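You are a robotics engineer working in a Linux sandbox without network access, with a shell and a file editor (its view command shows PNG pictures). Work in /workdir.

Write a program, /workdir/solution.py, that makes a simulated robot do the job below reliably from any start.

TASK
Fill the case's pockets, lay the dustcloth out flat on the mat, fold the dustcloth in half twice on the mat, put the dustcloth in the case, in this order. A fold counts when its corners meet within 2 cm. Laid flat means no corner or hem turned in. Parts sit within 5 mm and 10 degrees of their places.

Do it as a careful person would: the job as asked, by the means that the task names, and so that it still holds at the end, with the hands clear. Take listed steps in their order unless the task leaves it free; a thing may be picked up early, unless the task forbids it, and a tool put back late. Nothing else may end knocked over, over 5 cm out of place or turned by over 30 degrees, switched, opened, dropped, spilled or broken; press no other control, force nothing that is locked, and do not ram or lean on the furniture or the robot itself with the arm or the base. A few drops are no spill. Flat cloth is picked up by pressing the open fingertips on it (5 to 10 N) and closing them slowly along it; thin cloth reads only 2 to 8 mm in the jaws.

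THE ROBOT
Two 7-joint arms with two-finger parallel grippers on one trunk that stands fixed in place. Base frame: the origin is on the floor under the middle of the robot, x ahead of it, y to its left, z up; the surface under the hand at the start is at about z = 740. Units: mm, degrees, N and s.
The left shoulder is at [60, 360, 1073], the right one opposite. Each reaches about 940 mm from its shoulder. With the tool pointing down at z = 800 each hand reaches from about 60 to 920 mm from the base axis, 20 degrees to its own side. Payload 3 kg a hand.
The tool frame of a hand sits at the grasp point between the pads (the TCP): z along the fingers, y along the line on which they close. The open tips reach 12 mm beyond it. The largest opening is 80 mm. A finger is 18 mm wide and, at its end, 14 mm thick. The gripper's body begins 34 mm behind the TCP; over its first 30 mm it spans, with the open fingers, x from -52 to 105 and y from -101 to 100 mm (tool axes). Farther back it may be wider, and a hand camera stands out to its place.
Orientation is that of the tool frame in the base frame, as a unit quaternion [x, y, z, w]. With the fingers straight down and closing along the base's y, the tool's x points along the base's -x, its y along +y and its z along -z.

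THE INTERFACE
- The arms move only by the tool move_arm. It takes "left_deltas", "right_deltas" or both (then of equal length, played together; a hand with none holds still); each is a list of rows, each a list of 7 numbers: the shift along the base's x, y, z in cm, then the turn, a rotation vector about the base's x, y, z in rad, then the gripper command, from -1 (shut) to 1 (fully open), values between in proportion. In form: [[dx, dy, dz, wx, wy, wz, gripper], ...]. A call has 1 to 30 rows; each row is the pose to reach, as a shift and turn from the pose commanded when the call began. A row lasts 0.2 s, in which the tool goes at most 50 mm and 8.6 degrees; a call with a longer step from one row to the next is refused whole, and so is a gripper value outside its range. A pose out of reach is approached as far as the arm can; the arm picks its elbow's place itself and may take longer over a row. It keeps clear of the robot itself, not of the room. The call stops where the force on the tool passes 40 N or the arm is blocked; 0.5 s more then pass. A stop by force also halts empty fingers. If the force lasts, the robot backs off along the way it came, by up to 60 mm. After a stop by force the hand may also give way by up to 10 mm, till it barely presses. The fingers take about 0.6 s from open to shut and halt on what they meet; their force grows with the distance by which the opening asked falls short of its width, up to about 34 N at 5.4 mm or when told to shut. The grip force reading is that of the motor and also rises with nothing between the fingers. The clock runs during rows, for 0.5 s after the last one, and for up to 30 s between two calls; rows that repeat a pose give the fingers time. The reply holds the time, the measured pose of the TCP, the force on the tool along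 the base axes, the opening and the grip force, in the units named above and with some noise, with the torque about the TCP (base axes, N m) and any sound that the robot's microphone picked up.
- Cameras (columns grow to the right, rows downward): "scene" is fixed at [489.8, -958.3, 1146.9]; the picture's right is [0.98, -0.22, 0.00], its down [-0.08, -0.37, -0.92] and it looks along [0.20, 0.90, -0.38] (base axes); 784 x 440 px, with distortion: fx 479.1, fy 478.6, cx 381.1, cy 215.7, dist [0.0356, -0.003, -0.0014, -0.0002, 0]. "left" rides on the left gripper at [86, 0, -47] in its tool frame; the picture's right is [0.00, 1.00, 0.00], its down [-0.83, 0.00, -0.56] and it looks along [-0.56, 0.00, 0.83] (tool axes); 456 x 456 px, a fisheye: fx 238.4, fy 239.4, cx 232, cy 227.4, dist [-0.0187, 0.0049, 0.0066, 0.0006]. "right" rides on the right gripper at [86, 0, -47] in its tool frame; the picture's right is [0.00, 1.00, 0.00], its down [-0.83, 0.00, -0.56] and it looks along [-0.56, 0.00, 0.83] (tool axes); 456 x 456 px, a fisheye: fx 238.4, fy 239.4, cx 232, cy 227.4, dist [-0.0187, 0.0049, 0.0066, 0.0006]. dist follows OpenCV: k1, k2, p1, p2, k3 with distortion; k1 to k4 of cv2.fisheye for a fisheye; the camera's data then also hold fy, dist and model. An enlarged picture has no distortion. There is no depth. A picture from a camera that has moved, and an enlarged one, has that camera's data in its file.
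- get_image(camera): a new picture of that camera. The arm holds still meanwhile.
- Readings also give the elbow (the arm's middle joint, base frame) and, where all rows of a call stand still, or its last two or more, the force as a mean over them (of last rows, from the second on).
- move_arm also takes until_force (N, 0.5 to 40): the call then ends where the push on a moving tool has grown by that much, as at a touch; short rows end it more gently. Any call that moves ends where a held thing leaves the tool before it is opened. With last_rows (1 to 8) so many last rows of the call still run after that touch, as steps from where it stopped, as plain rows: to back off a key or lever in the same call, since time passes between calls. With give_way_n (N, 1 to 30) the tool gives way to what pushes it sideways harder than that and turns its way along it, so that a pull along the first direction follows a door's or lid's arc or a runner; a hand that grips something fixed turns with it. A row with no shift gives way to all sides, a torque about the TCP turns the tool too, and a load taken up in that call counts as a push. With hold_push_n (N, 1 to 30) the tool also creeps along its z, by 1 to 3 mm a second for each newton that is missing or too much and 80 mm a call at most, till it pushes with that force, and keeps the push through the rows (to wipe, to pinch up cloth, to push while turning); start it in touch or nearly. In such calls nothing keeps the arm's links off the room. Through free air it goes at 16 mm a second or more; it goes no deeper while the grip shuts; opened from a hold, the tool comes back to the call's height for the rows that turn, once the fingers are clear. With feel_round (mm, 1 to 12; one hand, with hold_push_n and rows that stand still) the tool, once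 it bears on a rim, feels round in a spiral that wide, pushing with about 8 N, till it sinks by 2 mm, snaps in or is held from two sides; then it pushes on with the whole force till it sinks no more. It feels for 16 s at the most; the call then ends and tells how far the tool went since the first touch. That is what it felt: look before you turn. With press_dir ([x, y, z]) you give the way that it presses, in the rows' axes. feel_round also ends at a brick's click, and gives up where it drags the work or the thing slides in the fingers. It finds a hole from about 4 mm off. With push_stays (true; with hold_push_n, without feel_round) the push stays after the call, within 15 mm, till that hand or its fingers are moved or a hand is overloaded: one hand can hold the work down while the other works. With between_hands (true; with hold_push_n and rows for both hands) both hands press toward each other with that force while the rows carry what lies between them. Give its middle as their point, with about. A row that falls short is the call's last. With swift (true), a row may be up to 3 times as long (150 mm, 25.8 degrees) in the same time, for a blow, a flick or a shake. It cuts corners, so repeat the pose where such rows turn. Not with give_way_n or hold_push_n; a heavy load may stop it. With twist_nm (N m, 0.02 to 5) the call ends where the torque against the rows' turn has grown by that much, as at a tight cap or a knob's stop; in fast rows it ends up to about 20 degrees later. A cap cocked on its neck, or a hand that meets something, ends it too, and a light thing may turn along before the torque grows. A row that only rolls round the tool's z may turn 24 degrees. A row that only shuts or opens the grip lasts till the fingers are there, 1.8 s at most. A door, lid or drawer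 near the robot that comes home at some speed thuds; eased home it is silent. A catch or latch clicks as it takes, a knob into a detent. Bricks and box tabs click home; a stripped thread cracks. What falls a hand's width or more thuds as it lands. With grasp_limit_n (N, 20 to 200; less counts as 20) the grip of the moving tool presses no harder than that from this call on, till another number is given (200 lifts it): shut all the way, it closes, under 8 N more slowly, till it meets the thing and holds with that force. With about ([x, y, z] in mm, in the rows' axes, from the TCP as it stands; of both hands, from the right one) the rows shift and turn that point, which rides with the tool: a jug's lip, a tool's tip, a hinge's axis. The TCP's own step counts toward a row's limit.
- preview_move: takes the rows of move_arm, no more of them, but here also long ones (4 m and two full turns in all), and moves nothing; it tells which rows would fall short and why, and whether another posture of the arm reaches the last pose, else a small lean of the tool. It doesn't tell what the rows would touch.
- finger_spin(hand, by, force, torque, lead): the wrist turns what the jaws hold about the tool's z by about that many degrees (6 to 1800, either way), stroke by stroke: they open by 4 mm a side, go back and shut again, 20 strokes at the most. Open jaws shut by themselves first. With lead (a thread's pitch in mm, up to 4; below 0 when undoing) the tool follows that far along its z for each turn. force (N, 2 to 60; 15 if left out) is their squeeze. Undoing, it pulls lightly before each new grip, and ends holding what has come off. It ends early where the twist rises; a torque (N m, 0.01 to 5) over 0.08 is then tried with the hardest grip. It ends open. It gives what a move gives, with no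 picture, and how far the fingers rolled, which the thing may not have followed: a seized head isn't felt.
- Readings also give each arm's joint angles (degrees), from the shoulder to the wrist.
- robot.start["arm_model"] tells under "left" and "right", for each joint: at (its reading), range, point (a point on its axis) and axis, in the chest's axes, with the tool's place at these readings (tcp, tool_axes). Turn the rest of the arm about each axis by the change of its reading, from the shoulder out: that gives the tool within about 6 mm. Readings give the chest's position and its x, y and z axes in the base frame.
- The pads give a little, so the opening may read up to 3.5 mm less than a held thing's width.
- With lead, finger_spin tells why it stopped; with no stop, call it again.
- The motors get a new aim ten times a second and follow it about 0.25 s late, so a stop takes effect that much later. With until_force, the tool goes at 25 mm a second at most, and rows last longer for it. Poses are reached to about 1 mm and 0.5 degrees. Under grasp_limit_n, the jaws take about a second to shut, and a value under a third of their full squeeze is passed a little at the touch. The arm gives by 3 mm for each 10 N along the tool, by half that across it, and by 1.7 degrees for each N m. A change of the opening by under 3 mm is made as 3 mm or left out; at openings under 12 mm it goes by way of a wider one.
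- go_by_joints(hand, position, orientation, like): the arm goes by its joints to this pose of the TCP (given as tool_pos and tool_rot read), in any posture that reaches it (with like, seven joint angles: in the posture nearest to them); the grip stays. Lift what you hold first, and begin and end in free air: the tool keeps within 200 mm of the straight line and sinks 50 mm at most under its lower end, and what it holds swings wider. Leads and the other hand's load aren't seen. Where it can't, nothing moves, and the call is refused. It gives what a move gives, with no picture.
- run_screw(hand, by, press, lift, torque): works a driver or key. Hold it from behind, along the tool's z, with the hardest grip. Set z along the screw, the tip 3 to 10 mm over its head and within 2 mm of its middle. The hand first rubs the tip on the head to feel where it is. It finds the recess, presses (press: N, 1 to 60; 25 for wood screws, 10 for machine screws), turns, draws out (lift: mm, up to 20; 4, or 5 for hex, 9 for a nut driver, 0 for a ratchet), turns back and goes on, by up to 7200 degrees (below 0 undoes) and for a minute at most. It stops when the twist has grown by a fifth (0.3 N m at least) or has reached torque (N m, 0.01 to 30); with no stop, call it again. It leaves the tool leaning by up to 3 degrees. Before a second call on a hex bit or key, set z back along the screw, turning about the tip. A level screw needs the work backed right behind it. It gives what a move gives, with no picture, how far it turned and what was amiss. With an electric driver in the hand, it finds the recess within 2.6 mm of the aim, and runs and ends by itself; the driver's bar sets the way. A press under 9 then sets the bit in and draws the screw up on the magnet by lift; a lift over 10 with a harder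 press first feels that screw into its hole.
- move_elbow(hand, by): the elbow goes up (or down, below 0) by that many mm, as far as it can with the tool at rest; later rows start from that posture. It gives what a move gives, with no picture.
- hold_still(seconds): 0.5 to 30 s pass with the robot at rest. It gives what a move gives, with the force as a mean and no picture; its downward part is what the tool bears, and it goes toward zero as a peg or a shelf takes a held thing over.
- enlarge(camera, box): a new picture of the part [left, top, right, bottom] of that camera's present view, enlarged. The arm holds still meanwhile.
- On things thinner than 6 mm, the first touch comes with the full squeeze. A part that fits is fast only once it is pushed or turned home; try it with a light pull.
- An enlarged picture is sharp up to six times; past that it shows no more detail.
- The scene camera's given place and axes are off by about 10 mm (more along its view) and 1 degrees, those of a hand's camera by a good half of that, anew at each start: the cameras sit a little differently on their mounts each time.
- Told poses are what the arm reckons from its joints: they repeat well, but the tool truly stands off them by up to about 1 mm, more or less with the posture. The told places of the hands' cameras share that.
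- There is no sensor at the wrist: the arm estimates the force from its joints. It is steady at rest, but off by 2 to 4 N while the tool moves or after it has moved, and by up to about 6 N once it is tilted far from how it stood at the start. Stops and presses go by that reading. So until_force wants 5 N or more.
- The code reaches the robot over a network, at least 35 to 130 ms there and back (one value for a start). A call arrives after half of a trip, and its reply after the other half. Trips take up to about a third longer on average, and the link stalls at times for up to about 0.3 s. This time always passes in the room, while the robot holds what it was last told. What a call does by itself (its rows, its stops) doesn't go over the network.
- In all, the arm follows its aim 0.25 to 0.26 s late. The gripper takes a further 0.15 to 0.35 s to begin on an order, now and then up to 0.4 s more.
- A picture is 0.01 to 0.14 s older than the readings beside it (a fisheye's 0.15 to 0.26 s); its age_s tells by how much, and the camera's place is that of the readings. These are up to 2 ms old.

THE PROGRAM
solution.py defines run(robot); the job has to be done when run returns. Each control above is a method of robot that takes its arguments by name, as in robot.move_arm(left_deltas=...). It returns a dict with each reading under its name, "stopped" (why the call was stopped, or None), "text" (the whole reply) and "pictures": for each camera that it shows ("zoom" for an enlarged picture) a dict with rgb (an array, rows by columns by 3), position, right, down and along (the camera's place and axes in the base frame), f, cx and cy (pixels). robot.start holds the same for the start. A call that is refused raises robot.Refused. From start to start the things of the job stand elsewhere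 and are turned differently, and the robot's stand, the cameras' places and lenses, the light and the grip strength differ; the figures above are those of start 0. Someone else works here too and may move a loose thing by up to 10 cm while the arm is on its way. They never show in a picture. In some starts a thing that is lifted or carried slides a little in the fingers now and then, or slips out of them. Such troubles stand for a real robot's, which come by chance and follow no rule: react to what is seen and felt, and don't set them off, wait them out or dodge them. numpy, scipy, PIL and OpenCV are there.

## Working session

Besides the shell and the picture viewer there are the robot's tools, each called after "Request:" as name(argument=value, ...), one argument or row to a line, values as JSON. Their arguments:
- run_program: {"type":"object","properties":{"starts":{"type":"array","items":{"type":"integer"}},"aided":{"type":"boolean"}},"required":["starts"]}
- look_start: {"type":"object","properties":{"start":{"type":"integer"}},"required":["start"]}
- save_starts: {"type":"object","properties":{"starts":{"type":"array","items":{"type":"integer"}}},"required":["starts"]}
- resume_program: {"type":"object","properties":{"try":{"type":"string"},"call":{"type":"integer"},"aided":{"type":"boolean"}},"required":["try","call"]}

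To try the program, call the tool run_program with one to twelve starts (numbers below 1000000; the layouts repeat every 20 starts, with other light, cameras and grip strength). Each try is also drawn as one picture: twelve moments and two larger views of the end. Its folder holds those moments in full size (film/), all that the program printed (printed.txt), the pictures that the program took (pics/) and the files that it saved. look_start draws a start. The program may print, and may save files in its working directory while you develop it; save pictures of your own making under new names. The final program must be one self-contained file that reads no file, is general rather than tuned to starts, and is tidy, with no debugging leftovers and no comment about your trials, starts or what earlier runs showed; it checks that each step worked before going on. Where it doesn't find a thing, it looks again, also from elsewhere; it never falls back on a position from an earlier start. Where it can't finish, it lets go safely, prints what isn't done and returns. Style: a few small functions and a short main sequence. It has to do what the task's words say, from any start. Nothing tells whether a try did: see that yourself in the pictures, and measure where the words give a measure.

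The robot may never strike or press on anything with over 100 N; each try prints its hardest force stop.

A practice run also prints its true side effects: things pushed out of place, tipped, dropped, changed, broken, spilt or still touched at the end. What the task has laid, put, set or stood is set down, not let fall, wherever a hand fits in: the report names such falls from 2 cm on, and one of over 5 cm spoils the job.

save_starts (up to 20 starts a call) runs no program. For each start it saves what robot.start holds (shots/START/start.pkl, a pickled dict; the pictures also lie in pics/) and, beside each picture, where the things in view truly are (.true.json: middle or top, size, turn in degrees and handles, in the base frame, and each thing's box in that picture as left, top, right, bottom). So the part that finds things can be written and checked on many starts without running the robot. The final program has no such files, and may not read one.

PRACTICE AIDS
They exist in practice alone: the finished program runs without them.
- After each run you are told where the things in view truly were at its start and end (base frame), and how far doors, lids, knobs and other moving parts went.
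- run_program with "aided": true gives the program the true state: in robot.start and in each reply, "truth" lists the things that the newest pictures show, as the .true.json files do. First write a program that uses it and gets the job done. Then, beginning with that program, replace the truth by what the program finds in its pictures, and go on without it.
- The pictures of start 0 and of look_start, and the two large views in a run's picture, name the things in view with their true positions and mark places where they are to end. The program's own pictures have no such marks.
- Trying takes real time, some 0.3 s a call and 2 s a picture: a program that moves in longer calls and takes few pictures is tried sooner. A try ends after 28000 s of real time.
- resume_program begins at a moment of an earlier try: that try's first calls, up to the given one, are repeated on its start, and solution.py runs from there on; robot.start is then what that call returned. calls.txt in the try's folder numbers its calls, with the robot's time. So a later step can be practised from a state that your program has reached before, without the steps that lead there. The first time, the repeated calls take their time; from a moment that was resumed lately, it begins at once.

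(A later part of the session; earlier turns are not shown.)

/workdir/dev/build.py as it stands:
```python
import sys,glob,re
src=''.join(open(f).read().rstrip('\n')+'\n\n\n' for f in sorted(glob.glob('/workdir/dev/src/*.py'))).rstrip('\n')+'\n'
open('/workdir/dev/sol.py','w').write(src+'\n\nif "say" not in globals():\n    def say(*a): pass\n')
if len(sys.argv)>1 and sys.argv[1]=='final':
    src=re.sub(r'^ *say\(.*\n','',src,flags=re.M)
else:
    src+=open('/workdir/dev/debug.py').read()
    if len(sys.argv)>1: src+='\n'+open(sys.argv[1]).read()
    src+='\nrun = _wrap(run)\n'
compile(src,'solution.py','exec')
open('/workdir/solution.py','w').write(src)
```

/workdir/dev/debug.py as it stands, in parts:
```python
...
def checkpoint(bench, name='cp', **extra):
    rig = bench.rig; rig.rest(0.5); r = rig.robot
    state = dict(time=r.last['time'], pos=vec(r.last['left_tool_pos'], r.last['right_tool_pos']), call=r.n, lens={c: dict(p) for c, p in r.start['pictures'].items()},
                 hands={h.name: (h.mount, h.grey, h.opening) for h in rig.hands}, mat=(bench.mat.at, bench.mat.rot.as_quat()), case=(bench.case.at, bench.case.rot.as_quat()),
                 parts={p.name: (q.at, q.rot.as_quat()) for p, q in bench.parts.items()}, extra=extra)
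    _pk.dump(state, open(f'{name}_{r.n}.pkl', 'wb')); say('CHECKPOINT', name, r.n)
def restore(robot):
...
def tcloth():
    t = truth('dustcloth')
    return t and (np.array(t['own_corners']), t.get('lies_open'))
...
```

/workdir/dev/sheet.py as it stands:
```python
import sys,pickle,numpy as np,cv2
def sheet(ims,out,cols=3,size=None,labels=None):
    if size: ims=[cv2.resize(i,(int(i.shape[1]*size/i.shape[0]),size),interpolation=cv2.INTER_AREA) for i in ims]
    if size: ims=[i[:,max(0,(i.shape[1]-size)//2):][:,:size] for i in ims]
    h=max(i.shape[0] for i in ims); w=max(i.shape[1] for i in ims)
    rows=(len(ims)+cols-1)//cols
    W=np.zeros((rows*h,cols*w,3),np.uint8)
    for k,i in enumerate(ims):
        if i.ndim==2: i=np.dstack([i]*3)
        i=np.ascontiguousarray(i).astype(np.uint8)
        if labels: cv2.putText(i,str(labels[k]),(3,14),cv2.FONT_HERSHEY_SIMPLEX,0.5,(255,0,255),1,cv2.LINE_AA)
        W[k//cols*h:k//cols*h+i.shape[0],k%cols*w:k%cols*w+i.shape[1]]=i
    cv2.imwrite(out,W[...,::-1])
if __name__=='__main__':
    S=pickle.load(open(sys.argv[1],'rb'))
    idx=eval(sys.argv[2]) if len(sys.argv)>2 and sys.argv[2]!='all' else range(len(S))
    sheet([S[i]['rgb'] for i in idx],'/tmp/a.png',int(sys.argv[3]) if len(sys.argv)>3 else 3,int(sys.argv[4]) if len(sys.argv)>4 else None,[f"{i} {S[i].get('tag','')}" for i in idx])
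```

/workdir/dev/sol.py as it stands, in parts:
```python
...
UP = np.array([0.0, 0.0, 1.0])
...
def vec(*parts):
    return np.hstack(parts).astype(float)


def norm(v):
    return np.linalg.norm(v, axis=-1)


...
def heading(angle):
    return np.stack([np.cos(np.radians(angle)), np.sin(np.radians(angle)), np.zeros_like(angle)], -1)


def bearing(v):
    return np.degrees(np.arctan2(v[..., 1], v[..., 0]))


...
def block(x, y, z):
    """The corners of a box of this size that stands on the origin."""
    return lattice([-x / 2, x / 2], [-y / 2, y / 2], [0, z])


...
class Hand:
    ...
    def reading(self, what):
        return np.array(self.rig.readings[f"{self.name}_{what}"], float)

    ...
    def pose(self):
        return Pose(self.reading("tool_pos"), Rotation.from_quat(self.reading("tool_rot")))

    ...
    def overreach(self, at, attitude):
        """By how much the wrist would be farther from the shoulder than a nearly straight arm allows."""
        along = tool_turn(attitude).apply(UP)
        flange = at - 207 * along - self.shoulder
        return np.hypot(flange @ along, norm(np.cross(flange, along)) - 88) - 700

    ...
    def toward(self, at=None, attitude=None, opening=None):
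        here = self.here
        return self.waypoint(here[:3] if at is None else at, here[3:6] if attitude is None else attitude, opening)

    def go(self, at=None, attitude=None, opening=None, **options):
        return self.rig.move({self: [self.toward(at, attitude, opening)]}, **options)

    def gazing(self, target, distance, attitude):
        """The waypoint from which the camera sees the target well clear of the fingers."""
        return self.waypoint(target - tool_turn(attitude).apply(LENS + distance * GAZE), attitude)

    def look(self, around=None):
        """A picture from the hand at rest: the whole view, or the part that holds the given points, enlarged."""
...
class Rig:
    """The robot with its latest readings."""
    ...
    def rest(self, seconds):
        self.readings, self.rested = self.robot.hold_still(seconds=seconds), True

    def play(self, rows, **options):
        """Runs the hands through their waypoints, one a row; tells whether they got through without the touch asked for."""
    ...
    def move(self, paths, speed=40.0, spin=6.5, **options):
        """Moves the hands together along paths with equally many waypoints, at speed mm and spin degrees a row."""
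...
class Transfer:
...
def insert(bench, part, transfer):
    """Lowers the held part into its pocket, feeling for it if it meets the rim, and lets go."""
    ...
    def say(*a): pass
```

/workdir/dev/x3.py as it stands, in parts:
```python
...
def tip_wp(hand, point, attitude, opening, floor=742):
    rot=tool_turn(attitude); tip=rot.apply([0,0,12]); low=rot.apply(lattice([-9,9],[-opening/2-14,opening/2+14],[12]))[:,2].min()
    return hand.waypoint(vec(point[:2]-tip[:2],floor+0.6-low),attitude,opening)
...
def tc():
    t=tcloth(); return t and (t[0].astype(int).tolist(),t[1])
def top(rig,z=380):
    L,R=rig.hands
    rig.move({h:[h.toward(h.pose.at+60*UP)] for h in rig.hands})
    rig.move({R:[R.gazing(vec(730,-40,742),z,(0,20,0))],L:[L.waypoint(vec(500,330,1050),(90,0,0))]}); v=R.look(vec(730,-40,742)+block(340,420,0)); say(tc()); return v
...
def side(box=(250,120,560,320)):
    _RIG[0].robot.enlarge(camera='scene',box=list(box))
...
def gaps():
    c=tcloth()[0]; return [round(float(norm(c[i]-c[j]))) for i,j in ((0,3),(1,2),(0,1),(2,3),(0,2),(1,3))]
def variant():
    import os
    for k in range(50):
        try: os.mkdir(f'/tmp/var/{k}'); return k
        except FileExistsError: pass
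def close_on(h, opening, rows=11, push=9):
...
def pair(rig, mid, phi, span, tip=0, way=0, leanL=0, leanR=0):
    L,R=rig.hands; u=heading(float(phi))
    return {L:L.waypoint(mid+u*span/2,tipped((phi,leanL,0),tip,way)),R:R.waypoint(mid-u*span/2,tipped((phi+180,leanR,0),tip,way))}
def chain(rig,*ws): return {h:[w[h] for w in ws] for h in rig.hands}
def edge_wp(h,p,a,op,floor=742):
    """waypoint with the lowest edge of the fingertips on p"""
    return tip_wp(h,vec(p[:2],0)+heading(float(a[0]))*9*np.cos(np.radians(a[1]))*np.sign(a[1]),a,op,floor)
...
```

```bash
cd /workdir; cat dev/x3.py
```

```text
MAX_CALLS, MAX_REAL = 200, 700
def tipped(attitude, angle, way=0.0):
    return attitude_of(Rotation.from_rotvec(np.radians(angle)*heading(way-90.0))*tool_turn(attitude))
def tip_wp(hand, point, attitude, opening, floor=742):
    rot=tool_turn(attitude); tip=rot.apply([0,0,12]); low=rot.apply(lattice([-9,9],[-opening/2-14,opening/2+14],[12]))[:,2].min()
    return hand.waypoint(vec(point[:2]-tip[:2],floor+0.6-low),attitude,opening)
def pinch(hand, point, attitude, opening=30, press=2.0, rows=10, push=7, floor=742, last=0):
    rig=hand.rig; h=hand
    w=tip_wp(hand,point,attitude,opening,floor)
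    far=norm(h.pose.at[:2]-w[:2])>10
    rig.move({h:[vec(w[:2],max(h.pose.at[2],w[2]+(60 if far else 12)),w[3:]),w+vec(0,0,12,0,0,0,0)]})
    h.go(w[:3]-4*UP,w[3:6],until_force=5,speed=1.5); z=h.pose.at[2]
    h.go(h.pose.at-press*UP,speed=0.7); f=h.reading('contact_force')[2]; t=rig.readings['time']
    try: rig.play({h:[h.toward(h.pose.at+vec(0.05*(k%2+1),0,0),opening=o) for k,o in enumerate([*np.linspace(opening,last,rows),0,0,0])]},**(dict(hold_push_n=push,press_dir=[0,0,-1]) if push else {}))
    except Mishap: say('MISHAP')
    t=rig.readings['time']-t; z1=h.pose.at[2]; f1=h.reading('contact_force')[2]; h.go(h.pose.at+8*UP,speed=4)
    say('pinch',h.name,point[:2],vec(attitude),(opening,press,rows,push,last),'touch',z-w[2],f,'end',z1-w[2],f1,'dt',t,'WIDTH',h.reading('width'))
    return h.reading('width')>0.6
def tc():
    t=tcloth(); return t and (t[0].astype(int).tolist(),t[1])
def top(rig,z=380):
    L,R=rig.hands
    rig.move({h:[h.toward(h.pose.at+60*UP)] for h in rig.hands})
    rig.move({R:[R.gazing(vec(730,-40,742),z,(0,20,0))],L:[L.waypoint(vec(500,330,1050),(90,0,0))]}); v=R.look(vec(730,-40,742)+block(340,420,0)); say(tc()); return v
def release(rig,hands,away=None,opening=30):
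    rig.move({h:[h.toward(opening=opening)]*2+[h.toward(h.pose.at+40*UP+(away[h] if away else 0),opening=opening)] for h in hands},speed=10)
def side(box=(250,120,560,320)):
    _RIG[0].robot.enlarge(camera='scene',box=list(box))
def touch(hand, point, attitude, opening, floor=742, press=0.0):
    w=tip_wp(hand,point,attitude,opening,floor)
    hand.rig.move({hand:[vec(w[:2],max(hand.pose.at[2],w[2]+60),w[3:]),w+vec(0,0,10,0,0,0,0)]})
    hand.go(w[:3]-4*UP,w[3:6],until_force=5,speed=1.5)
    return hand.pose.at[2]-w[2]
def lean_for(hand, point, facing):
    for lean in range(0,50,5):
        a=tipped((facing,0,0),lean,bearing(point-hand.shoulder))
        if hand.overreach(vec(point[:2],800),a)<-5: break
    return a

def both_up(rig):
    rig.move({h:[h.toward(vec(h.pose.at[:2],max(h.pose.at[2],900))),h.waypoint(vec(650,-50+200*h.side,900),(60*h.side,0,0))] for h in rig.hands})
def lean0(hand, point, facing):
    for lean in range(0,50,3):
        if hand.overreach(vec(point[:2],790),(facing,lean,0))<0: break
    return (facing,lean,0)
def hem_pinch(h, corner, along, inward, facing=None, opening=30, side=8, inset=8, lean=None, **k):
    p=vec(corner[:2],742)+heading(float(along))*(opening/2+side)+heading(float(inward))*inset
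    f=inward+180 if facing is None else facing
    a=lean0(h,p,f) if lean is None else (f,lean,0)
    return pinch(h,p,a,opening,rows=int(opening/3.7),**k)
def unpinch(rig,hands,opening=34,slide=None,push=4):
    rows={h:[h.toward()]*3+[h.toward(h.pose.at+(slide[h]*k/8 if slide else 0)+vec(0.05*(k%2),0,0),opening=opening*k/8) for k in range(1,9)] for h in hands}
    try: rig.play({h:r+[r[-1]]*2 for h,r in rows.items()},hold_push_n=push,press_dir=[0,0,-1])
    except Mishap as m: say(m)
    say('unpinched',*[vec(h.pose.at,h.reading('contact_force'),h.reading('width')) for h in hands])
def tpinch(h, p, a, opening, rows=10, push=7, twist=0, undo=True, pic=False):
    rig=h.rig; w=tip_wp(h,p,a,opening)
    rig.move({h:[vec(w[:2],max(h.pose.at[2],w[2]+25),w[3:]),w+vec(0,0,6,0,0,0,0)]})
    t0=rig.readings['time']
    try:
        rig.play({h:[w+vec(0,0,z,0,0,0,0) for z in (4,2.5,1,0,-0.5)]})
        f0=h.reading('contact_force')[2]
        for n in range(4):
            op=min(opening,h.reading('width'))
            try:
                rig.play({h:[h.toward(opening=op)]*(3 if n==0 else 0)+[h.toward(h.pose.at+vec(0.05*(k%2+1),0,0),opening=o) for o,k in zip([*np.arange(op,0,-opening/rows),0,0],range(99))]},hold_push_n=push,press_dir=[0,0,-1]); break
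            except Mishap as m:
                if 'left the tool' not in str(m): raise
    except Mishap: say('MISHAP'); f0=0
    f1=h.reading('contact_force')[2]; z=h.pose.at[2]; t=rig.readings['time']-t0; w0=h.reading('width')
    try: h.go(h.pose.at+14*UP,speed=5)
    except Mishap: pass
    wd=h.reading('width')
    say('pinch',h.name,p[:2],vec(a),'open',opening,'rows',rows,'push',push,'twist',twist,'f',f0,f1,'z',z-w[2],'dt',t,'WIDTH',w0,wd)
    if pic: h.look()
    if undo and wd>0.6:
        h.go(vec(h.pose.at[:2],z+1),speed=5); unpinch(rig,[h],opening+4); h.go(h.pose.at+10*UP,speed=5)
    return wd>0.6
def hem(h, corner, along, inward, facing=None, side=7, inset=7, lean=None):
    for op,push in ((44,9),(52,10),(60,10)):
        p=vec(corner[:2],742)+heading(float(along))*(op/2+side)+heading(float(inward))*inset
        f=inward+180 if facing is None else facing
        a=lean0(h,p,f) if lean is None else (f,lean,0)
        p=p+heading(float(f))*9*np.sign(a[1])*(abs(a[1])>5)*0.5
        h.rig.move({h:[h.toward(vec(p[:2],max(790,h.pose.at[2])),a,op)]})
        if tpinch(h,p,a,op,op//4,push,undo=False): return True
    raise Trouble('no pinch')
def spread(rig, most=60, force=5):
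    L,R=rig.hands; d=unit(L.pose.at-R.pose.at)
    rig.move({h:[h.toward(h.pose.at+h.side*d*most)] for h in rig.hands},speed=2,until_force=force)
    rig.rest(0.5); say('spread',norm(L.pose.at-R.pose.at),L.reading('contact_force'),R.reading('contact_force'))
    return norm(L.pose.at-R.pose.at)
def gaps():
    c=tcloth()[0]; return [round(float(norm(c[i]-c[j]))) for i,j in ((0,3),(1,2),(0,1),(2,3),(0,2),(1,3))]
def variant():
    import os
    for k in range(50):
        try: os.mkdir(f'/tmp/var/{k}'); return k
        except FileExistsError: pass
def close_on(h, opening, rows=11, push=9):
    rig=h.rig; t0=rig.readings['time']
    try:
        for n in range(4):
            op=min(opening,h.reading('width'))
            try:
                rig.play({h:[h.toward(opening=op)]*(3 if n==0 else 0)+[h.toward(h.pose.at+vec(0.05*(k%2+1),0,0),opening=o) for o,k in zip([*np.arange(op,0,-opening/rows),0,0],range(99))]},**(dict(hold_push_n=push,press_dir=[0,0,-1]) if push else {})); break
            except Mishap as m:
                if 'left the tool' not in str(m): raise
    except Mishap as m: say('MISHAP',m)
    w0=h.reading('width'); z=h.pose.at[2]
    try: h.go(h.pose.at+14*UP,speed=5)
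    except Mishap: pass
    say('closed',h.name,'z',z,'dt',rig.readings['time']-t0,'WIDTH',w0,h.reading('width'))
    return h.reading('width')>0.6
def pin(h, p, a, tries=((44,9),(52,10),(60,10)), pic=False):
    for op,push in tries:
        w=tip_wp(h,vec(p[:2],0),a,op)
        assert h.overreach(w[:3],w[3:6])<6, h.overreach(w[:3],w[3:6])
        h.rig.move({h:[vec(w[:2],max(h.pose.at[2],w[2]+25),w[3:]),w+vec(0,0,7,0,0,0,0)]})
        h.go(w[:3]-0.5*UP,speed=1.5)
        if pic: h.look()
        if close_on(h,op,op//4,push): return True
    raise Trouble('no pinch')
def pair(rig, mid, phi, span, tip=0, way=0, leanL=0, leanR=0):
    L,R=rig.hands; u=heading(float(phi))
    return {L:L.waypoint(mid+u*span/2,tipped((phi,leanL,0),tip,way)),R:R.waypoint(mid-u*span/2,tipped((phi+180,leanR,0),tip,way))}
def chain(rig,*ws): return {h:[w[h] for w in ws] for h in rig.hands}
def edge_wp(h,p,a,op,floor=742):
    """waypoint with the lowest edge of the fingertips on p"""
    return tip_wp(h,vec(p[:2],0)+heading(float(a[0]))*9*np.cos(np.radians(a[1]))*np.sign(a[1]),a,op,floor)
def close_both(rig,hands,opening,push=9,step=4):
    t0=rig.readings['time']
    for n in range(5):
        op=min(opening,max(h.reading('width') for h in hands))
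        try:
            rig.play({h:[h.toward(opening=min(op,h.reading('width')))]*(3 if n==0 else 0)+[h.toward(h.pose.at+vec(0.05*(k%2+1),0,0),opening=min(o,h.reading('width'))) for o,k in zip([*np.arange(op,0,-step),0,0],range(99))] for h in hands},hold_push_n=push,press_dir=[0,0,-1]); break
        except Mishap as m:
            if 'left the tool' not in str(m): raise
    w0=[h.reading('width') for h in hands]
    try: rig.move({h:[h.toward(h.pose.at+14*UP,opening=0)] for h in hands},speed=5)
    except Mishap: pass
    say('closed dt',rig.readings['time']-t0,'WIDTH',vec(*w0),vec(*[h.reading('width') for h in hands]))
def over_look(h,p,facing,half=60):
    a=(facing,15,0); h.rig.move({h:[h.waypoint(vec(p[:2],742+150)-tool_turn(a).apply(LENS),a,44)]}); return h.look(vec(p[:2],742)+block(2*half,2*half,0))
from scipy.signal import find_peaks
def hem_at(v,N,n):
    u=heading(bearing(n)+90); s=np.arange(-20,20,0.25); out=[]
    for lo,hi in ((22,36),(-36,-22)):
        prof=v.sample(vec(N[:2],743)+s[:,None,None]*n+np.linspace(lo,hi,15)[None,:,None]*u).astype(float).mean(1)
        edge=s[np.argmax(prof[:,0]>(prof[0,0]+prof[-1,0])/2)]
        pk,_=find_peaks(-prof[:,2]/prof[:,0],prominence=0.08)
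        st=[x for x in s[pk] if x>edge+2.5]
        out.append((edge,max(st)-edge-5))
    return np.array(out)
def run(robot):
    bench=restore(robot); rig=bench.rig; L,R=rig.hands; v=variant(); say('variant',v)
    slide,overlap,d,more=[(12,4.5,8,2),(14,6,11,2),(10,4,12,5)][v]
    c=tcloth()[0]; N=c[:2].mean(0); phi=bearing(c[0]-c[1]); n=heading(phi+90); O=N+144*n
    a=(phi-90,0,0); w=tip_wp(R,N+25*n,a,44)
    rig.move({R:[w+vec(0,0,60,0,0,0,0),w+vec(0,0,6,0,0,0,0)]})
    R.go(w[:3]+0.5*UP,speed=1.2); rig.move({R:[R.toward(R.pose.at+slide*n)]},speed=3,hold_push_n=4,press_dir=[0,0,-1])
    R.go(R.pose.at+25*UP); H=hem_at(over_look(R,N,phi-90),N,n); say(H.ravel(),tc(),gaps())
    W={R:tip_wp(R,N+(H[:,0].mean()+overlap-9)*n,a,44),L:edge_wp(L,O-d*n,(phi+90,-18,0),44)}
    up=lambda z,out=0:{h:w+vec(h.side*n[:2]*out,z,0,0,0,0) for h,w in W.items()}
    rig.move({R:[up(40)[R]]}); rig.move(chain(rig,{L:up(60,80)[L],R:up(40)[R]},up(30),up(7))); rig.move(chain(rig,up(-0.5)),speed=1.5)
    close_both(rig,rig.hands,44); R.look(); L.look()
    span=norm((L.pose.at-R.pose.at)[:2]); M=(L.pose.at+R.pose.at)/2*[1,1,0]
    P=lambda m,z,ph,tip=0: pair(rig,m+z*UP,ph,span+more,tip,ph-90,-18,0)
    rig.move(chain(rig,P(M,960,phi+90)),speed=12); side((250,100,500,350)); say(tc(),gaps(),L.reading('contact_force'),R.reading('contact_force'))
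    X=lambda x:vec(x,-40,0)
    rig.move(chain(rig,P(X(770),960,90,15),P(X(840),935,90,28)),speed=10,spin=3); rig.rest(1); say(tc(),gaps())
    rig.move(chain(rig,P(X(815),915,90,26),P(X(655),790,90,18),P(X(605),774,90,18)),speed=10,spin=3); say(tc(),gaps())
    rig.move({h:[h.toward(opening=20)]*2+[h.toward(h.pose.at+[-25,0,15],opening=20),h.toward(h.pose.at+[-25,40*h.side,80],opening=20)] for h in rig.hands},speed=10)
    top(rig); say(gaps()); checkpoint(bench,'cpx')
```

```bash
cd /workdir
cat dev/xp.py > dev/x3.py; cat >> dev/x3.py <<'EOF'
def run(robot):
    bench=restore(robot); rig=bench.rig; L,R=rig.hands; v=variant(); say('variant',v)
    lift,drag=[(14,35),(35,35),(14,60)][v]; d=9
    c=tcloth()[0]; N=c[:2].mean(0); phi=bearing(c[0]-c[1]); n=heading(phi+90); O=N+144*n; say(tc(),gaps())
    w=edge_wp(L,O-d*n,(phi+90,-18,0),44)
    rig.move({R:[R.gazing(vec(N[:2],742),220,(phi-90,-15,0))]})
    rig.move({L:[w+vec(0,0,60,0,0,0,0),w+vec(0,0,7,0,0,0,0)]}); L.go(w[:3]-0.5*UP,speed=1.5)
    close_on(L,44); R.look(vec(N[:2],742)+block(300,300,0)); say(tc(),gaps())
    L.go(w[:3]+lift*UP+drag*n,speed=6); R.look(vec(N[:2],742)+block(300,300,0)); say(tc(),gaps()); side((250,150,500,330))
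    checkpoint(bench,'cpx',n=n,phi=phi)
EOF
python3 dev/build.py dev/x3.py; rm -rf /tmp/var; mkdir /tmp/var; ls runs | tail -3; cat dev/multi.py dev/last.sh
```

```text
061_start4
062_start4
063_start4
import sys,pickle,glob,os; sys.path.insert(0,'/workdir/dev')
from sheet import sheet
os.system('rm -f /tmp/a.png')
ims=[];lab=[]
for d in sorted(glob.glob('/workdir/runs/*'))[-int(sys.argv[1]):]:
    print(d); os.system(f'head -40 {d}/log.txt | cut -c1-220')
    S=pickle.load(open(d+'/shots.pkl','rb'))
    for i in (eval(sys.argv[2]) if sys.argv[2]!='all' else range(len(S))):
        if -len(S)<=i<len(S): ims.append(S[i]['rgb']); lab.append(d[14:]+' '+S[i]['tag'])
sheet(ims,'/tmp/a.png',int(sys.argv[3]),int(sys.argv[4]),lab)
#!/bin/bash
# usage: last.sh "[idx]" cols size  -> log of the newest run and contact sheet /tmp/a.png
cd /workdir; d=$(ls -d runs/* | tail -1); echo $d; head -${N:-60} $d/log.txt | cut -c1-240; rm -f /tmp/a.png; [ -n "$1" ] && python3 dev/sheet.py $d/shots.pkl "$1" ${2:-4} ${3:-400}; true
```

Request:
resume_program(
  try="052_start4",
  call=506,
  aided=true,
)

```text
start 4: the program crashed; ended at 888 s after 1 calls; force stops 0; side effects: none; picture: runs/064_start4/film.png
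truly, at the start (base frame, mm): grease pot middle [625.0, 47.0, 763.0], turned 94.0 degrees; thread lock bottle middle [718.0, 119.0, 782.0], turned 86.0 degrees; tape roll middle [808.0, -160.0, 754.0], turned -58.0 degrees; wax stick middle [802.0, 55.0, 773.0], turned -166.0 degrees; bit box middle [664.0, -173.0, 756.0], turned 96.0 degrees; short screwdriver middle [761.0, -34.0, 756.0], turned -142.0 degrees; dustcloth middle [804.0, 258.0, 764.0], its own corners [[733.0, 298.0, 741.0], [778.0, 188.0, 740.0], [819.0, 167.0, 741.0], [877.0, 369.0, 743.0]], 24% lying open; mat top [745.0, -50.0, 742.0], turned -90.0 degrees; case top [676.0, -410.0, 744.0], turned -90.0 degrees
truly, at the end (base frame, mm): grease pot middle [888.0, -325.0, 793.0], turned 45.0 degrees; thread lock bottle middle [894.0, -399.0, 812.0], turned 52.0 degrees; tape roll middle [814.0, -332.0, 784.0], turned -87.0 degrees; wax stick middle [814.0, -404.0, 803.0], turned 169.0 degrees; bit box middle [812.0, -482.0, 786.0], turned 90.0 degrees; short screwdriver middle [891.0, -480.0, 794.0], turned 135.0 degrees; dustcloth middle [725.0, -19.0, 744.0], its own corners [[897.0, 66.0, 743.0], [656.0, -190.0, 743.0], [650.0, -191.0, 750.0], [893.0, 60.0, 753.0]], 52% lying open; mat top [745.0, -50.0, 742.0], turned -90.0 degrees; case top [676.0, -410.0, 744.0], turned -90.0 degrees; leaflet middle [1067.0, -87.0, 873.0], turned -91.0 degrees; blue kit case middle [750.0, -410.0, 763.0], turned -90.0 degrees
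Traceback (most recent call last):
  File "solution.py", line 925, in run
    try: fn(rec)
         ~~^^^^^
  File "solution.py", line 1115, in run
    rig.move({R:[R.gazing(vec(N[:2],742),220,(phi-90,-15,0))]})
    ~~~~~~~~^^^^^^^^^^^^^^^^^^^^^^^^^^^^^^^^^^^^^^^^^^^^^^^^^^^
  File "solution.py", line 347, in move
    raise Mishap("a pose was out of reach")
<run_path>.Mishap: a pose was out of reach
```

Request:
resume_program(
  try="052_start4",
  call=506,
  aided=true,
)

```text
start 4: the program crashed; ended at 887 s after 1 calls; force stops 0; side effects: none; picture: runs/065_start4/film.png
truly, at the start (base frame, mm): grease pot middle [625.0, 47.0, 763.0], turned 94.0 degrees; thread lock bottle middle [718.0, 119.0, 782.0], turned 86.0 degrees; tape roll middle [808.0, -160.0, 754.0], turned -58.0 degrees; wax stick middle [802.0, 55.0, 773.0], turned -166.0 degrees; bit box middle [664.0, -173.0, 756.0], turned 96.0 degrees; short screwdriver middle [761.0, -34.0, 756.0], turned -142.0 degrees; dustcloth middle [804.0, 258.0, 764.0], its own corners [[733.0, 298.0, 741.0], [778.0, 188.0, 740.0], [819.0, 167.0, 741.0], [877.0, 369.0, 743.0]], 24% lying open; mat top [745.0, -50.0, 742.0], turned -90.0 degrees; case top [676.0, -410.0, 744.0], turned -90.0 degrees
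truly, at the end (base frame, mm): grease pot middle [888.0, -325.0, 793.0], turned 45.0 degrees; thread lock bottle middle [894.0, -399.0, 812.0], turned 52.0 degrees; tape roll middle [814.0, -332.0, 784.0], turned -87.0 degrees; wax stick middle [814.0, -404.0, 803.0], turned 169.0 degrees; bit box middle [812.0, -482.0, 786.0], turned 90.0 degrees; short screwdriver middle [891.0, -480.0, 794.0], turned 135.0 degrees; dustcloth middle [725.0, -19.0, 744.0], its own corners [[897.0, 66.0, 743.0], [656.0, -190.0, 743.0], [650.0, -191.0, 750.0], [893.0, 60.0, 753.0]], 52% lying open; mat top [745.0, -50.0, 742.0], turned -90.0 degrees; case top [676.0, -410.0, 744.0], turned -90.0 degrees; leaflet middle [1067.0, -87.0, 873.0], turned -91.0 degrees; blue kit case middle [750.0, -410.0, 763.0], turned -90.0 degrees
Traceback (most recent call last):
  File "solution.py", line 925, in run
    try: fn(rec)
         ~~^^^^^
  File "solution.py", line 1115, in run
    rig.move({R:[R.gazing(vec(N[:2],742),220,(phi-90,-15,0))]})
    ~~~~~~~~^^^^^^^^^^^^^^^^^^^^^^^^^^^^^^^^^^^^^^^^^^^^^^^^^^^
  File "solution.py", line 347, in move
    raise Mishap("a pose was out of reach")
<run_path>.Mishap: a pose was out of reach
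```

Request:
resume_program(
  try="052_start4",
  call=506,
  aided=true,
)

```text
start 4: the program crashed; ended at 887 s after 1 calls; force stops 0; side effects: none; picture: runs/066_start4/film.png
truly, at the start (base frame, mm): grease pot middle [625.0, 47.0, 763.0], turned 94.0 degrees; thread lock bottle middle [718.0, 119.0, 782.0], turned 86.0 degrees; tape roll middle [808.0, -160.0, 754.0], turned -58.0 degrees; wax stick middle [802.0, 55.0, 773.0], turned -166.0 degrees; bit box middle [664.0, -173.0, 756.0], turned 96.0 degrees; short screwdriver middle [761.0, -34.0, 756.0], turned -142.0 degrees; dustcloth middle [804.0, 258.0, 764.0], its own corners [[733.0, 298.0, 741.0], [778.0, 188.0, 740.0], [819.0, 167.0, 741.0], [877.0, 369.0, 743.0]], 24% lying open; mat top [745.0, -50.0, 742.0], turned -90.0 degrees; case top [676.0, -410.0, 744.0], turned -90.0 degrees
truly, at the end (base frame, mm): grease pot middle [888.0, -325.0, 793.0], turned 45.0 degrees; thread lock bottle middle [894.0, -399.0, 812.0], turned 52.0 degrees; tape roll middle [814.0, -332.0, 784.0], turned -87.0 degrees; wax stick middle [814.0, -404.0, 803.0], turned 169.0 degrees; bit box middle [812.0, -482.0, 786.0], turned 90.0 degrees; short screwdriver middle [891.0, -480.0, 794.0], turned 135.0 degrees; dustcloth middle [725.0, -19.0, 744.0], its own corners [[897.0, 66.0, 743.0], [656.0, -190.0, 743.0], [650.0, -191.0, 750.0], [893.0, 60.0, 753.0]], 52% lying open; mat top [745.0, -50.0, 742.0], turned -90.0 degrees; case top [676.0, -410.0, 744.0], turned -90.0 degrees; leaflet middle [1067.0, -87.0, 873.0], turned -91.0 degrees; blue kit case middle [750.0, -410.0, 763.0], turned -90.0 degrees
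Traceback (most recent call last):
  File "solution.py", line 925, in run
    try: fn(rec)
         ~~^^^^^
  File "solution.py", line 1115, in run
    rig.move({R:[R.gazing(vec(N[:2],742),220,(phi-90,-15,0))]})
    ~~~~~~~~^^^^^^^^^^^^^^^^^^^^^^^^^^^^^^^^^^^^^^^^^^^^^^^^^^^
  File "solution.py", line 347, in move
    raise Mishap("a pose was out of reach")
<run_path>.Mishap: a pose was out of reach
```

```bash
cd /workdir; for d in $(ls -d runs/* | tail -3); do echo $d; cut -c1-220 $d/log.txt | head -20; done; python3 dev/multi.py 3 all 3 450 2>&1 | tail -3
```

```text
runs/064_start4
restored /workdir/runs/052_start4/cpx_506.pkl 0.2449489742783648
[506 t884.7] variant 0
[506 t884.7] ([[897, 66, 743], [656, -190, 743], [650, -191, 750], [893, 60, 753]], 0.52) [12, 9, 352, 349, 357, 345]
   [text] 507 ['right handm can: row 9 (row 9: the arm is stretched; short by 8.0 mm and 2.0 degrees)']
real 2 cpu 1
runs/065_start4
restored /workdir/runs/052_start4/cpx_506.pkl 0.2449489742783648
[506 t884.7] variant 1
[506 t884.7] ([[897, 66, 743], [656, -190, 743], [650, -191, 750], [893, 60, 753]], 0.52) [12, 9, 352, 349, 357, 345]
   [text] 507 ['right handm can: row 9 (row 9: the arm is stretched; short by 8.0 mm and 2.0 degrees)']
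real 1 cpu 1
runs/066_start4
restored /workdir/runs/052_start4/cpx_506.pkl 0.2449489742783648
[506 t884.7] variant 2
[506 t884.7] ([[897, 66, 743], [656, -190, 743], [650, -191, 750], [893, 60, 753]], 0.52) [12, 9, 352, 349, 357, 345]
   [text] 507 ['right handm can: row 9 (row 9: the arm is stretched; short by 8.0 mm and 2.0 degrees)']
real 1 cpu 1
  File "/workdir/dev/sheet.py", line 5, in sheet
    h=max(i.shape[0] for i in ims); w=max(i.shape[1] for i in ims)
ValueError: max() iterable argument is empty
```

```bash
cd /workdir; sed -i 's/R.gazing(vec(N\[:2\],742),220,(phi-90,-15,0))/R.gazing(vec(N[:2],742),220,(phi-125,0,0))/' dev/x3.py
python3 dev/build.py dev/x3.py; rm -rf /tmp/var; mkdir /tmp/var; cat > /tmp/t2.py <<'EOF'
import sys; sys.path.insert(0,'/workdir/dev')
from sol import *
class R_: 
    start={'chest position':[0,0,1073],'left_tool_pos':[500,200,1000],'right_tool_pos':[500,-200,1000],'left_tool_rot':[0,1,0,0],'right_tool_rot':[0,1,0,0]}
rig=Rig(R_()); R=rig.right
w=R.gazing(vec(776,-62,742),220,(46.7-125,0,0)); print(w,R.overreach(w[:3],w[3:6]))
EOF
python3 /tmp/t2.py
```

```text
[775.06717844 -57.49557507 899.6        -78.3          0.
   0.          80.        ] -10.759249371103806
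```

Request:
resume_program(
  try="052_start4",
  call=506,
  aided=true,
)

```text
start 4: the program ran to its end; ended at 905 s after 12 calls; force stops 0; side effects: dust cloth is still touched; picture: runs/067_start4/film.png
truly, at the start (base frame, mm): grease pot middle [625.0, 47.0, 763.0], turned 94.0 degrees; thread lock bottle middle [718.0, 119.0, 782.0], turned 86.0 degrees; tape roll middle [808.0, -160.0, 754.0], turned -58.0 degrees; wax stick middle [802.0, 55.0, 773.0], turned -166.0 degrees; bit box middle [664.0, -173.0, 756.0], turned 96.0 degrees; short screwdriver middle [761.0, -34.0, 756.0], turned -142.0 degrees; dustcloth middle [804.0, 258.0, 764.0], its own corners [[733.0, 298.0, 741.0], [778.0, 188.0, 740.0], [819.0, 167.0, 741.0], [877.0, 369.0, 743.0]], 24% lying open; mat top [745.0, -50.0, 742.0], turned -90.0 degrees; case top [676.0, -410.0, 744.0], turned -90.0 degrees
truly, at the end (base frame, mm): grease pot middle [888.0, -325.0, 793.0], turned 45.0 degrees; thread lock bottle middle [894.0, -399.0, 812.0], turned 52.0 degrees; tape roll middle [814.0, -332.0, 784.0], turned -87.0 degrees; wax stick middle [814.0, -404.0, 803.0], turned 169.0 degrees; bit box middle [812.0, -482.0, 786.0], turned 90.0 degrees; short screwdriver middle [891.0, -480.0, 794.0], turned 135.0 degrees; dustcloth middle [704.0, 4.0, 747.0], its own corners [[865.0, 68.0, 743.0], [660.0, -165.0, 743.0], [660.0, -153.0, 750.0], [851.0, 62.0, 749.0]], 45% lying open; mat top [745.0, -50.0, 742.0], turned -90.0 degrees; case top [676.0, -410.0, 744.0], turned -90.0 degrees; leaflet middle [1067.0, -87.0, 873.0], turned -91.0 degrees; blue kit case middle [750.0, -410.0, 763.0], turned -90.0 degrees
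```

```bash
cd /workdir; python3 dev/multi.py 1 all 3 450 2>&1 | tail -30
```

```text
restored /workdir/runs/052_start4/cpx_506.pkl 0.2449489742783648
[506 t884.7] variant 0
[506 t884.7] ([[897, 66, 743], [656, -190, 743], [650, -191, 750], [893, 60, 753]], 0.52) [12, 9, 352, 349, 357, 345]
[511 t899.8] closed left z 757.9 dt 5.7 WIDTH 3.0 1.7
[513 t900.9] ([[889, 68, 743], [646, -182, 743], [648, -172, 749], [876, 59, 749]], 0.47) [17, 12, 349, 325, 340, 333]
[516 t903.8] ([[865, 68, 743], [660, -165, 743], [660, -153, 750], [851, 62, 749]], 0.45) [16, 14, 310, 288, 302, 297]
[518 t905.0] CHECKPOINT cpx 518
real 28 cpu 1
/workdir/runs/067_start4
```

View /tmp/a.png

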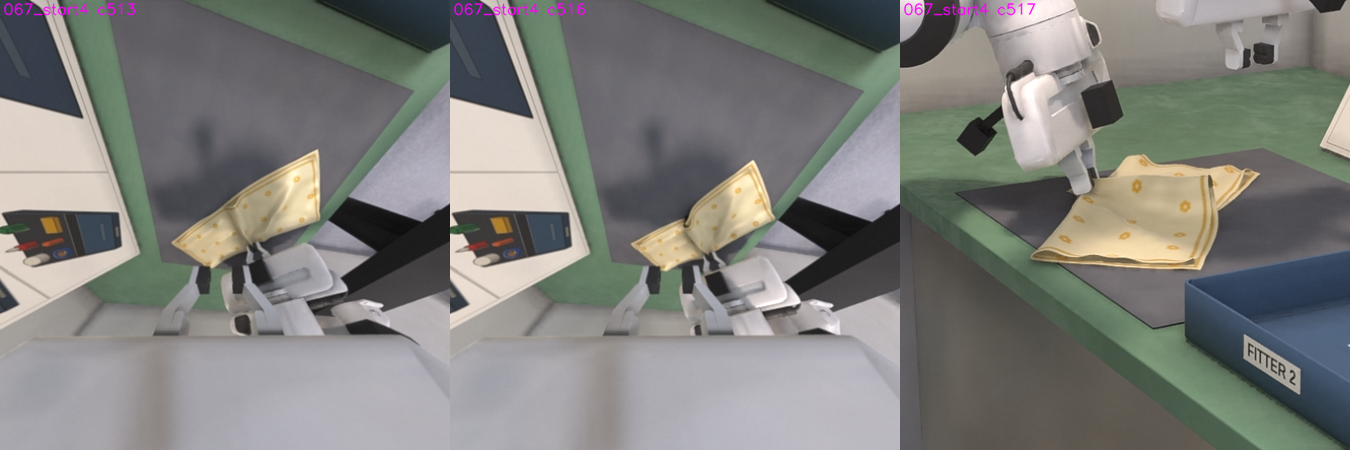

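```bash
cd /workdir; python3 - <<'EOF'
import pickle,cv2,numpy as np
S=pickle.load(open('runs/067_start4/shots.pkl','rb'))
a=S[2]['rgb']; b=S[1]['rgb']; print(a.shape,b.shape)
h,w=a.shape[:2]
A=cv2.resize(a[int(h*.25):int(h*.7),int(w*.25):int(w*.85)],(800,600),interpolation=cv2.INTER_CUBIC)
h,w=b.shape[:2]
B=cv2.resize(b[int(h*.33):int(h*.63),int(w*.37):int(w*.77)],(800,600),interpolation=cv2.INTER_CUBIC)
cv2.imwrite('/tmp/a.png',np.hstack([A,B])[...,::-1])
EOF
```

```text
(443, 784, 3) (456, 456, 3)
```

View /tmp/a.png

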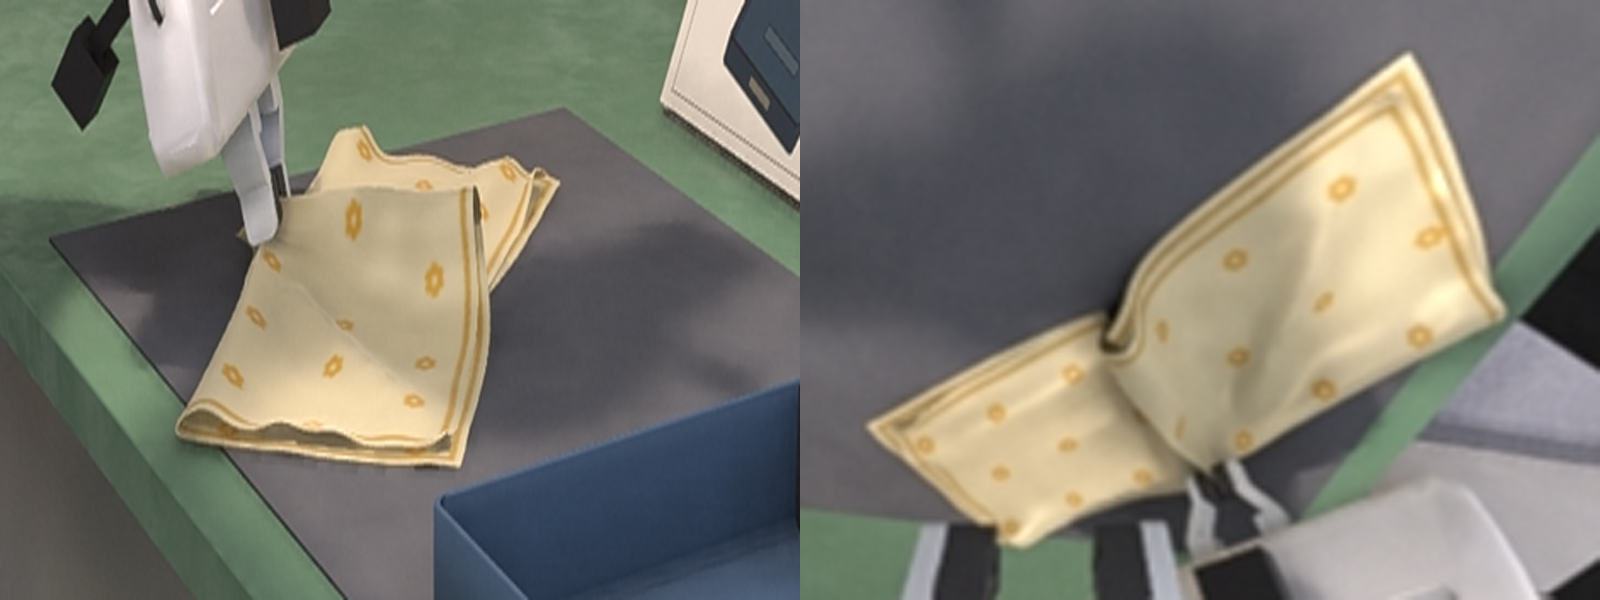

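```bash
cd /workdir; cat dev/xp.py > dev/x3.py; cat >> dev/x3.py <<'EOF'
def run(robot):
    bench=restore(robot); rig=bench.rig; L,R=rig.hands; v=variant(); say('variant',v)
    n,phi=bench.extra['n'],bench.extra['phi']
    dist,high,more=[(120,14,2),(120,24,2),(112,8,2)][v]
    tipL=L.pose([0,0,12])-heading(phi+90)*8.5
    w=tip_wp(R,tipL-dist*n,(phi-90,0,0),60,742+high); say(w,tipL)
    rig.move({R:[w+vec(-40*n[:2],70,0,0,0,0),w+vec(-30*n[:2],40,0,0,0,0)]}); R.look()
    rig.move({R:[w+vec(0,0,40,0,0,0,0),w]},speed=15); R.look()
    rig.play({R:[R.toward(opening=o) for o in (50,40,30,20,10,0,0,0)]}); say('width',R.reading('width'),tc(),gaps()); R.look()
    span=norm((L.pose.at-R.pose.at)[:2]); M=(L.pose.at+R.pose.at)/2*[1,1,0]
    P=lambda m,z,ph,tip=0: pair(rig,m+z*UP,ph,span+more,tip,ph-90,-18,0)
    rig.move(chain(rig,P(M,960,phi+90)),speed=12); side((250,100,500,350)); say(tc(),gaps(),L.reading('contact_force'),R.reading('contact_force'))
    X=lambda x:vec(x,-40,0)
    rig.move(chain(rig,P(X(770),960,90,15),P(X(840),935,90,28)),speed=10,spin=3); rig.rest(1); say(tc(),gaps())
    rig.move(chain(rig,P(X(815),915,90,26),P(X(655),790,90,18),P(X(605),774,90,18)),speed=10,spin=3); say(tc(),gaps())
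    rig.move({h:[h.toward(opening=20)]*2+[h.toward(h.pose.at+[-25,0,15],opening=20),h.toward(h.pose.at+[-25,40*h.side,80],opening=20)] for h in rig.hands},speed=10)
    top(rig); say(gaps()); checkpoint(bench,'cpx')
EOF
python3 dev/build.py dev/x3.py; rm -rf /tmp/var; mkdir /tmp/var
```

```text
(no output)
```

Request:
resume_program(
  try="067_start4",
  call=518,
  aided=true,
)

```text
start 4: the program ran to its end; ended at 946 s after 21 calls; force stops 0; side effects: none; picture: runs/068_start4/film.png
truly, at the start (base frame, mm): grease pot middle [625.0, 47.0, 763.0], turned 94.0 degrees; thread lock bottle middle [718.0, 119.0, 782.0], turned 86.0 degrees; tape roll middle [808.0, -160.0, 754.0], turned -58.0 degrees; wax stick middle [802.0, 55.0, 773.0], turned -166.0 degrees; bit box middle [664.0, -173.0, 756.0], turned 96.0 degrees; short screwdriver middle [761.0, -34.0, 756.0], turned -142.0 degrees; dustcloth middle [804.0, 258.0, 764.0], its own corners [[733.0, 298.0, 741.0], [778.0, 188.0, 740.0], [819.0, 167.0, 741.0], [877.0, 369.0, 743.0]], 24% lying open; mat top [745.0, -50.0, 742.0], turned -90.0 degrees; case top [676.0, -410.0, 744.0], turned -90.0 degrees
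truly, at the end (base frame, mm): grease pot middle [888.0, -325.0, 793.0], turned 45.0 degrees; thread lock bottle middle [894.0, -399.0, 812.0], turned 52.0 degrees; tape roll middle [814.0, -332.0, 784.0], turned -87.0 degrees; wax stick middle [814.0, -404.0, 803.0], turned 169.0 degrees; bit box middle [812.0, -482.0, 786.0], turned 90.0 degrees; short screwdriver middle [891.0, -480.0, 794.0], turned 135.0 degrees; dustcloth middle [674.0, -41.0, 748.0], its own corners [[775.0, -101.0, 743.0], [742.0, -128.0, 746.0], [723.0, -130.0, 743.0], [756.0, -105.0, 752.0]], 29% lying open; mat top [745.0, -50.0, 742.0], turned -90.0 degrees; case top [676.0, -410.0, 744.0], turned -90.0 degrees; leaflet middle [1067.0, -87.0, 873.0], turned -91.0 degrees
```

```bash
cd /workdir; python3 dev/multi.py 1 all 3 500 2>&1 | tail -30
```

```text
restored /workdir/runs/067_start4/cpx_518.pkl 0.4358898943540605
[518 t905.0] variant 0
[518 t905.0] [752.6 -39.1 768.6 -43.3   0.    0.   60. ] [665.2  43.1 759.5]
[525 t913.8] width 2.3 ([[865, 68, 743], [674, -158, 744], [685, -144, 751], [851, 62, 749]], 0.44) [16, 19, 296, 265, 278, 282]
[529 t918.7] ([[739, -25, 770], [756, -56, 799], [755, -62, 819], [750, -22, 790]], 0.08) [23, 21, 46, 50, 63, 36] [ 0.6 -1.1 -0.8] [ 0.4 -1.3 -0.9]
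[531 t926.8] ([[863, -89, 749], [839, -124, 776], [832, -128, 796], [870, -97, 771]], 0.09) [24, 22, 50, 55, 68, 41]
[533 t934.1] ([[775, -100, 743], [742, -128, 746], [723, -129, 743], [756, -105, 752]], 0.27) [22, 19, 43, 42, 60, 28]
[538 t944.4] ([[775, -101, 743], [742, -128, 746], [723, -130, 743], [756, -105, 752]], 0.29)
[538 t944.4] [21, 19, 43, 42, 60, 28]
[539 t945.5] CHECKPOINT cpx 539
real 73 cpu 1
/workdir/runs/068_start4
```

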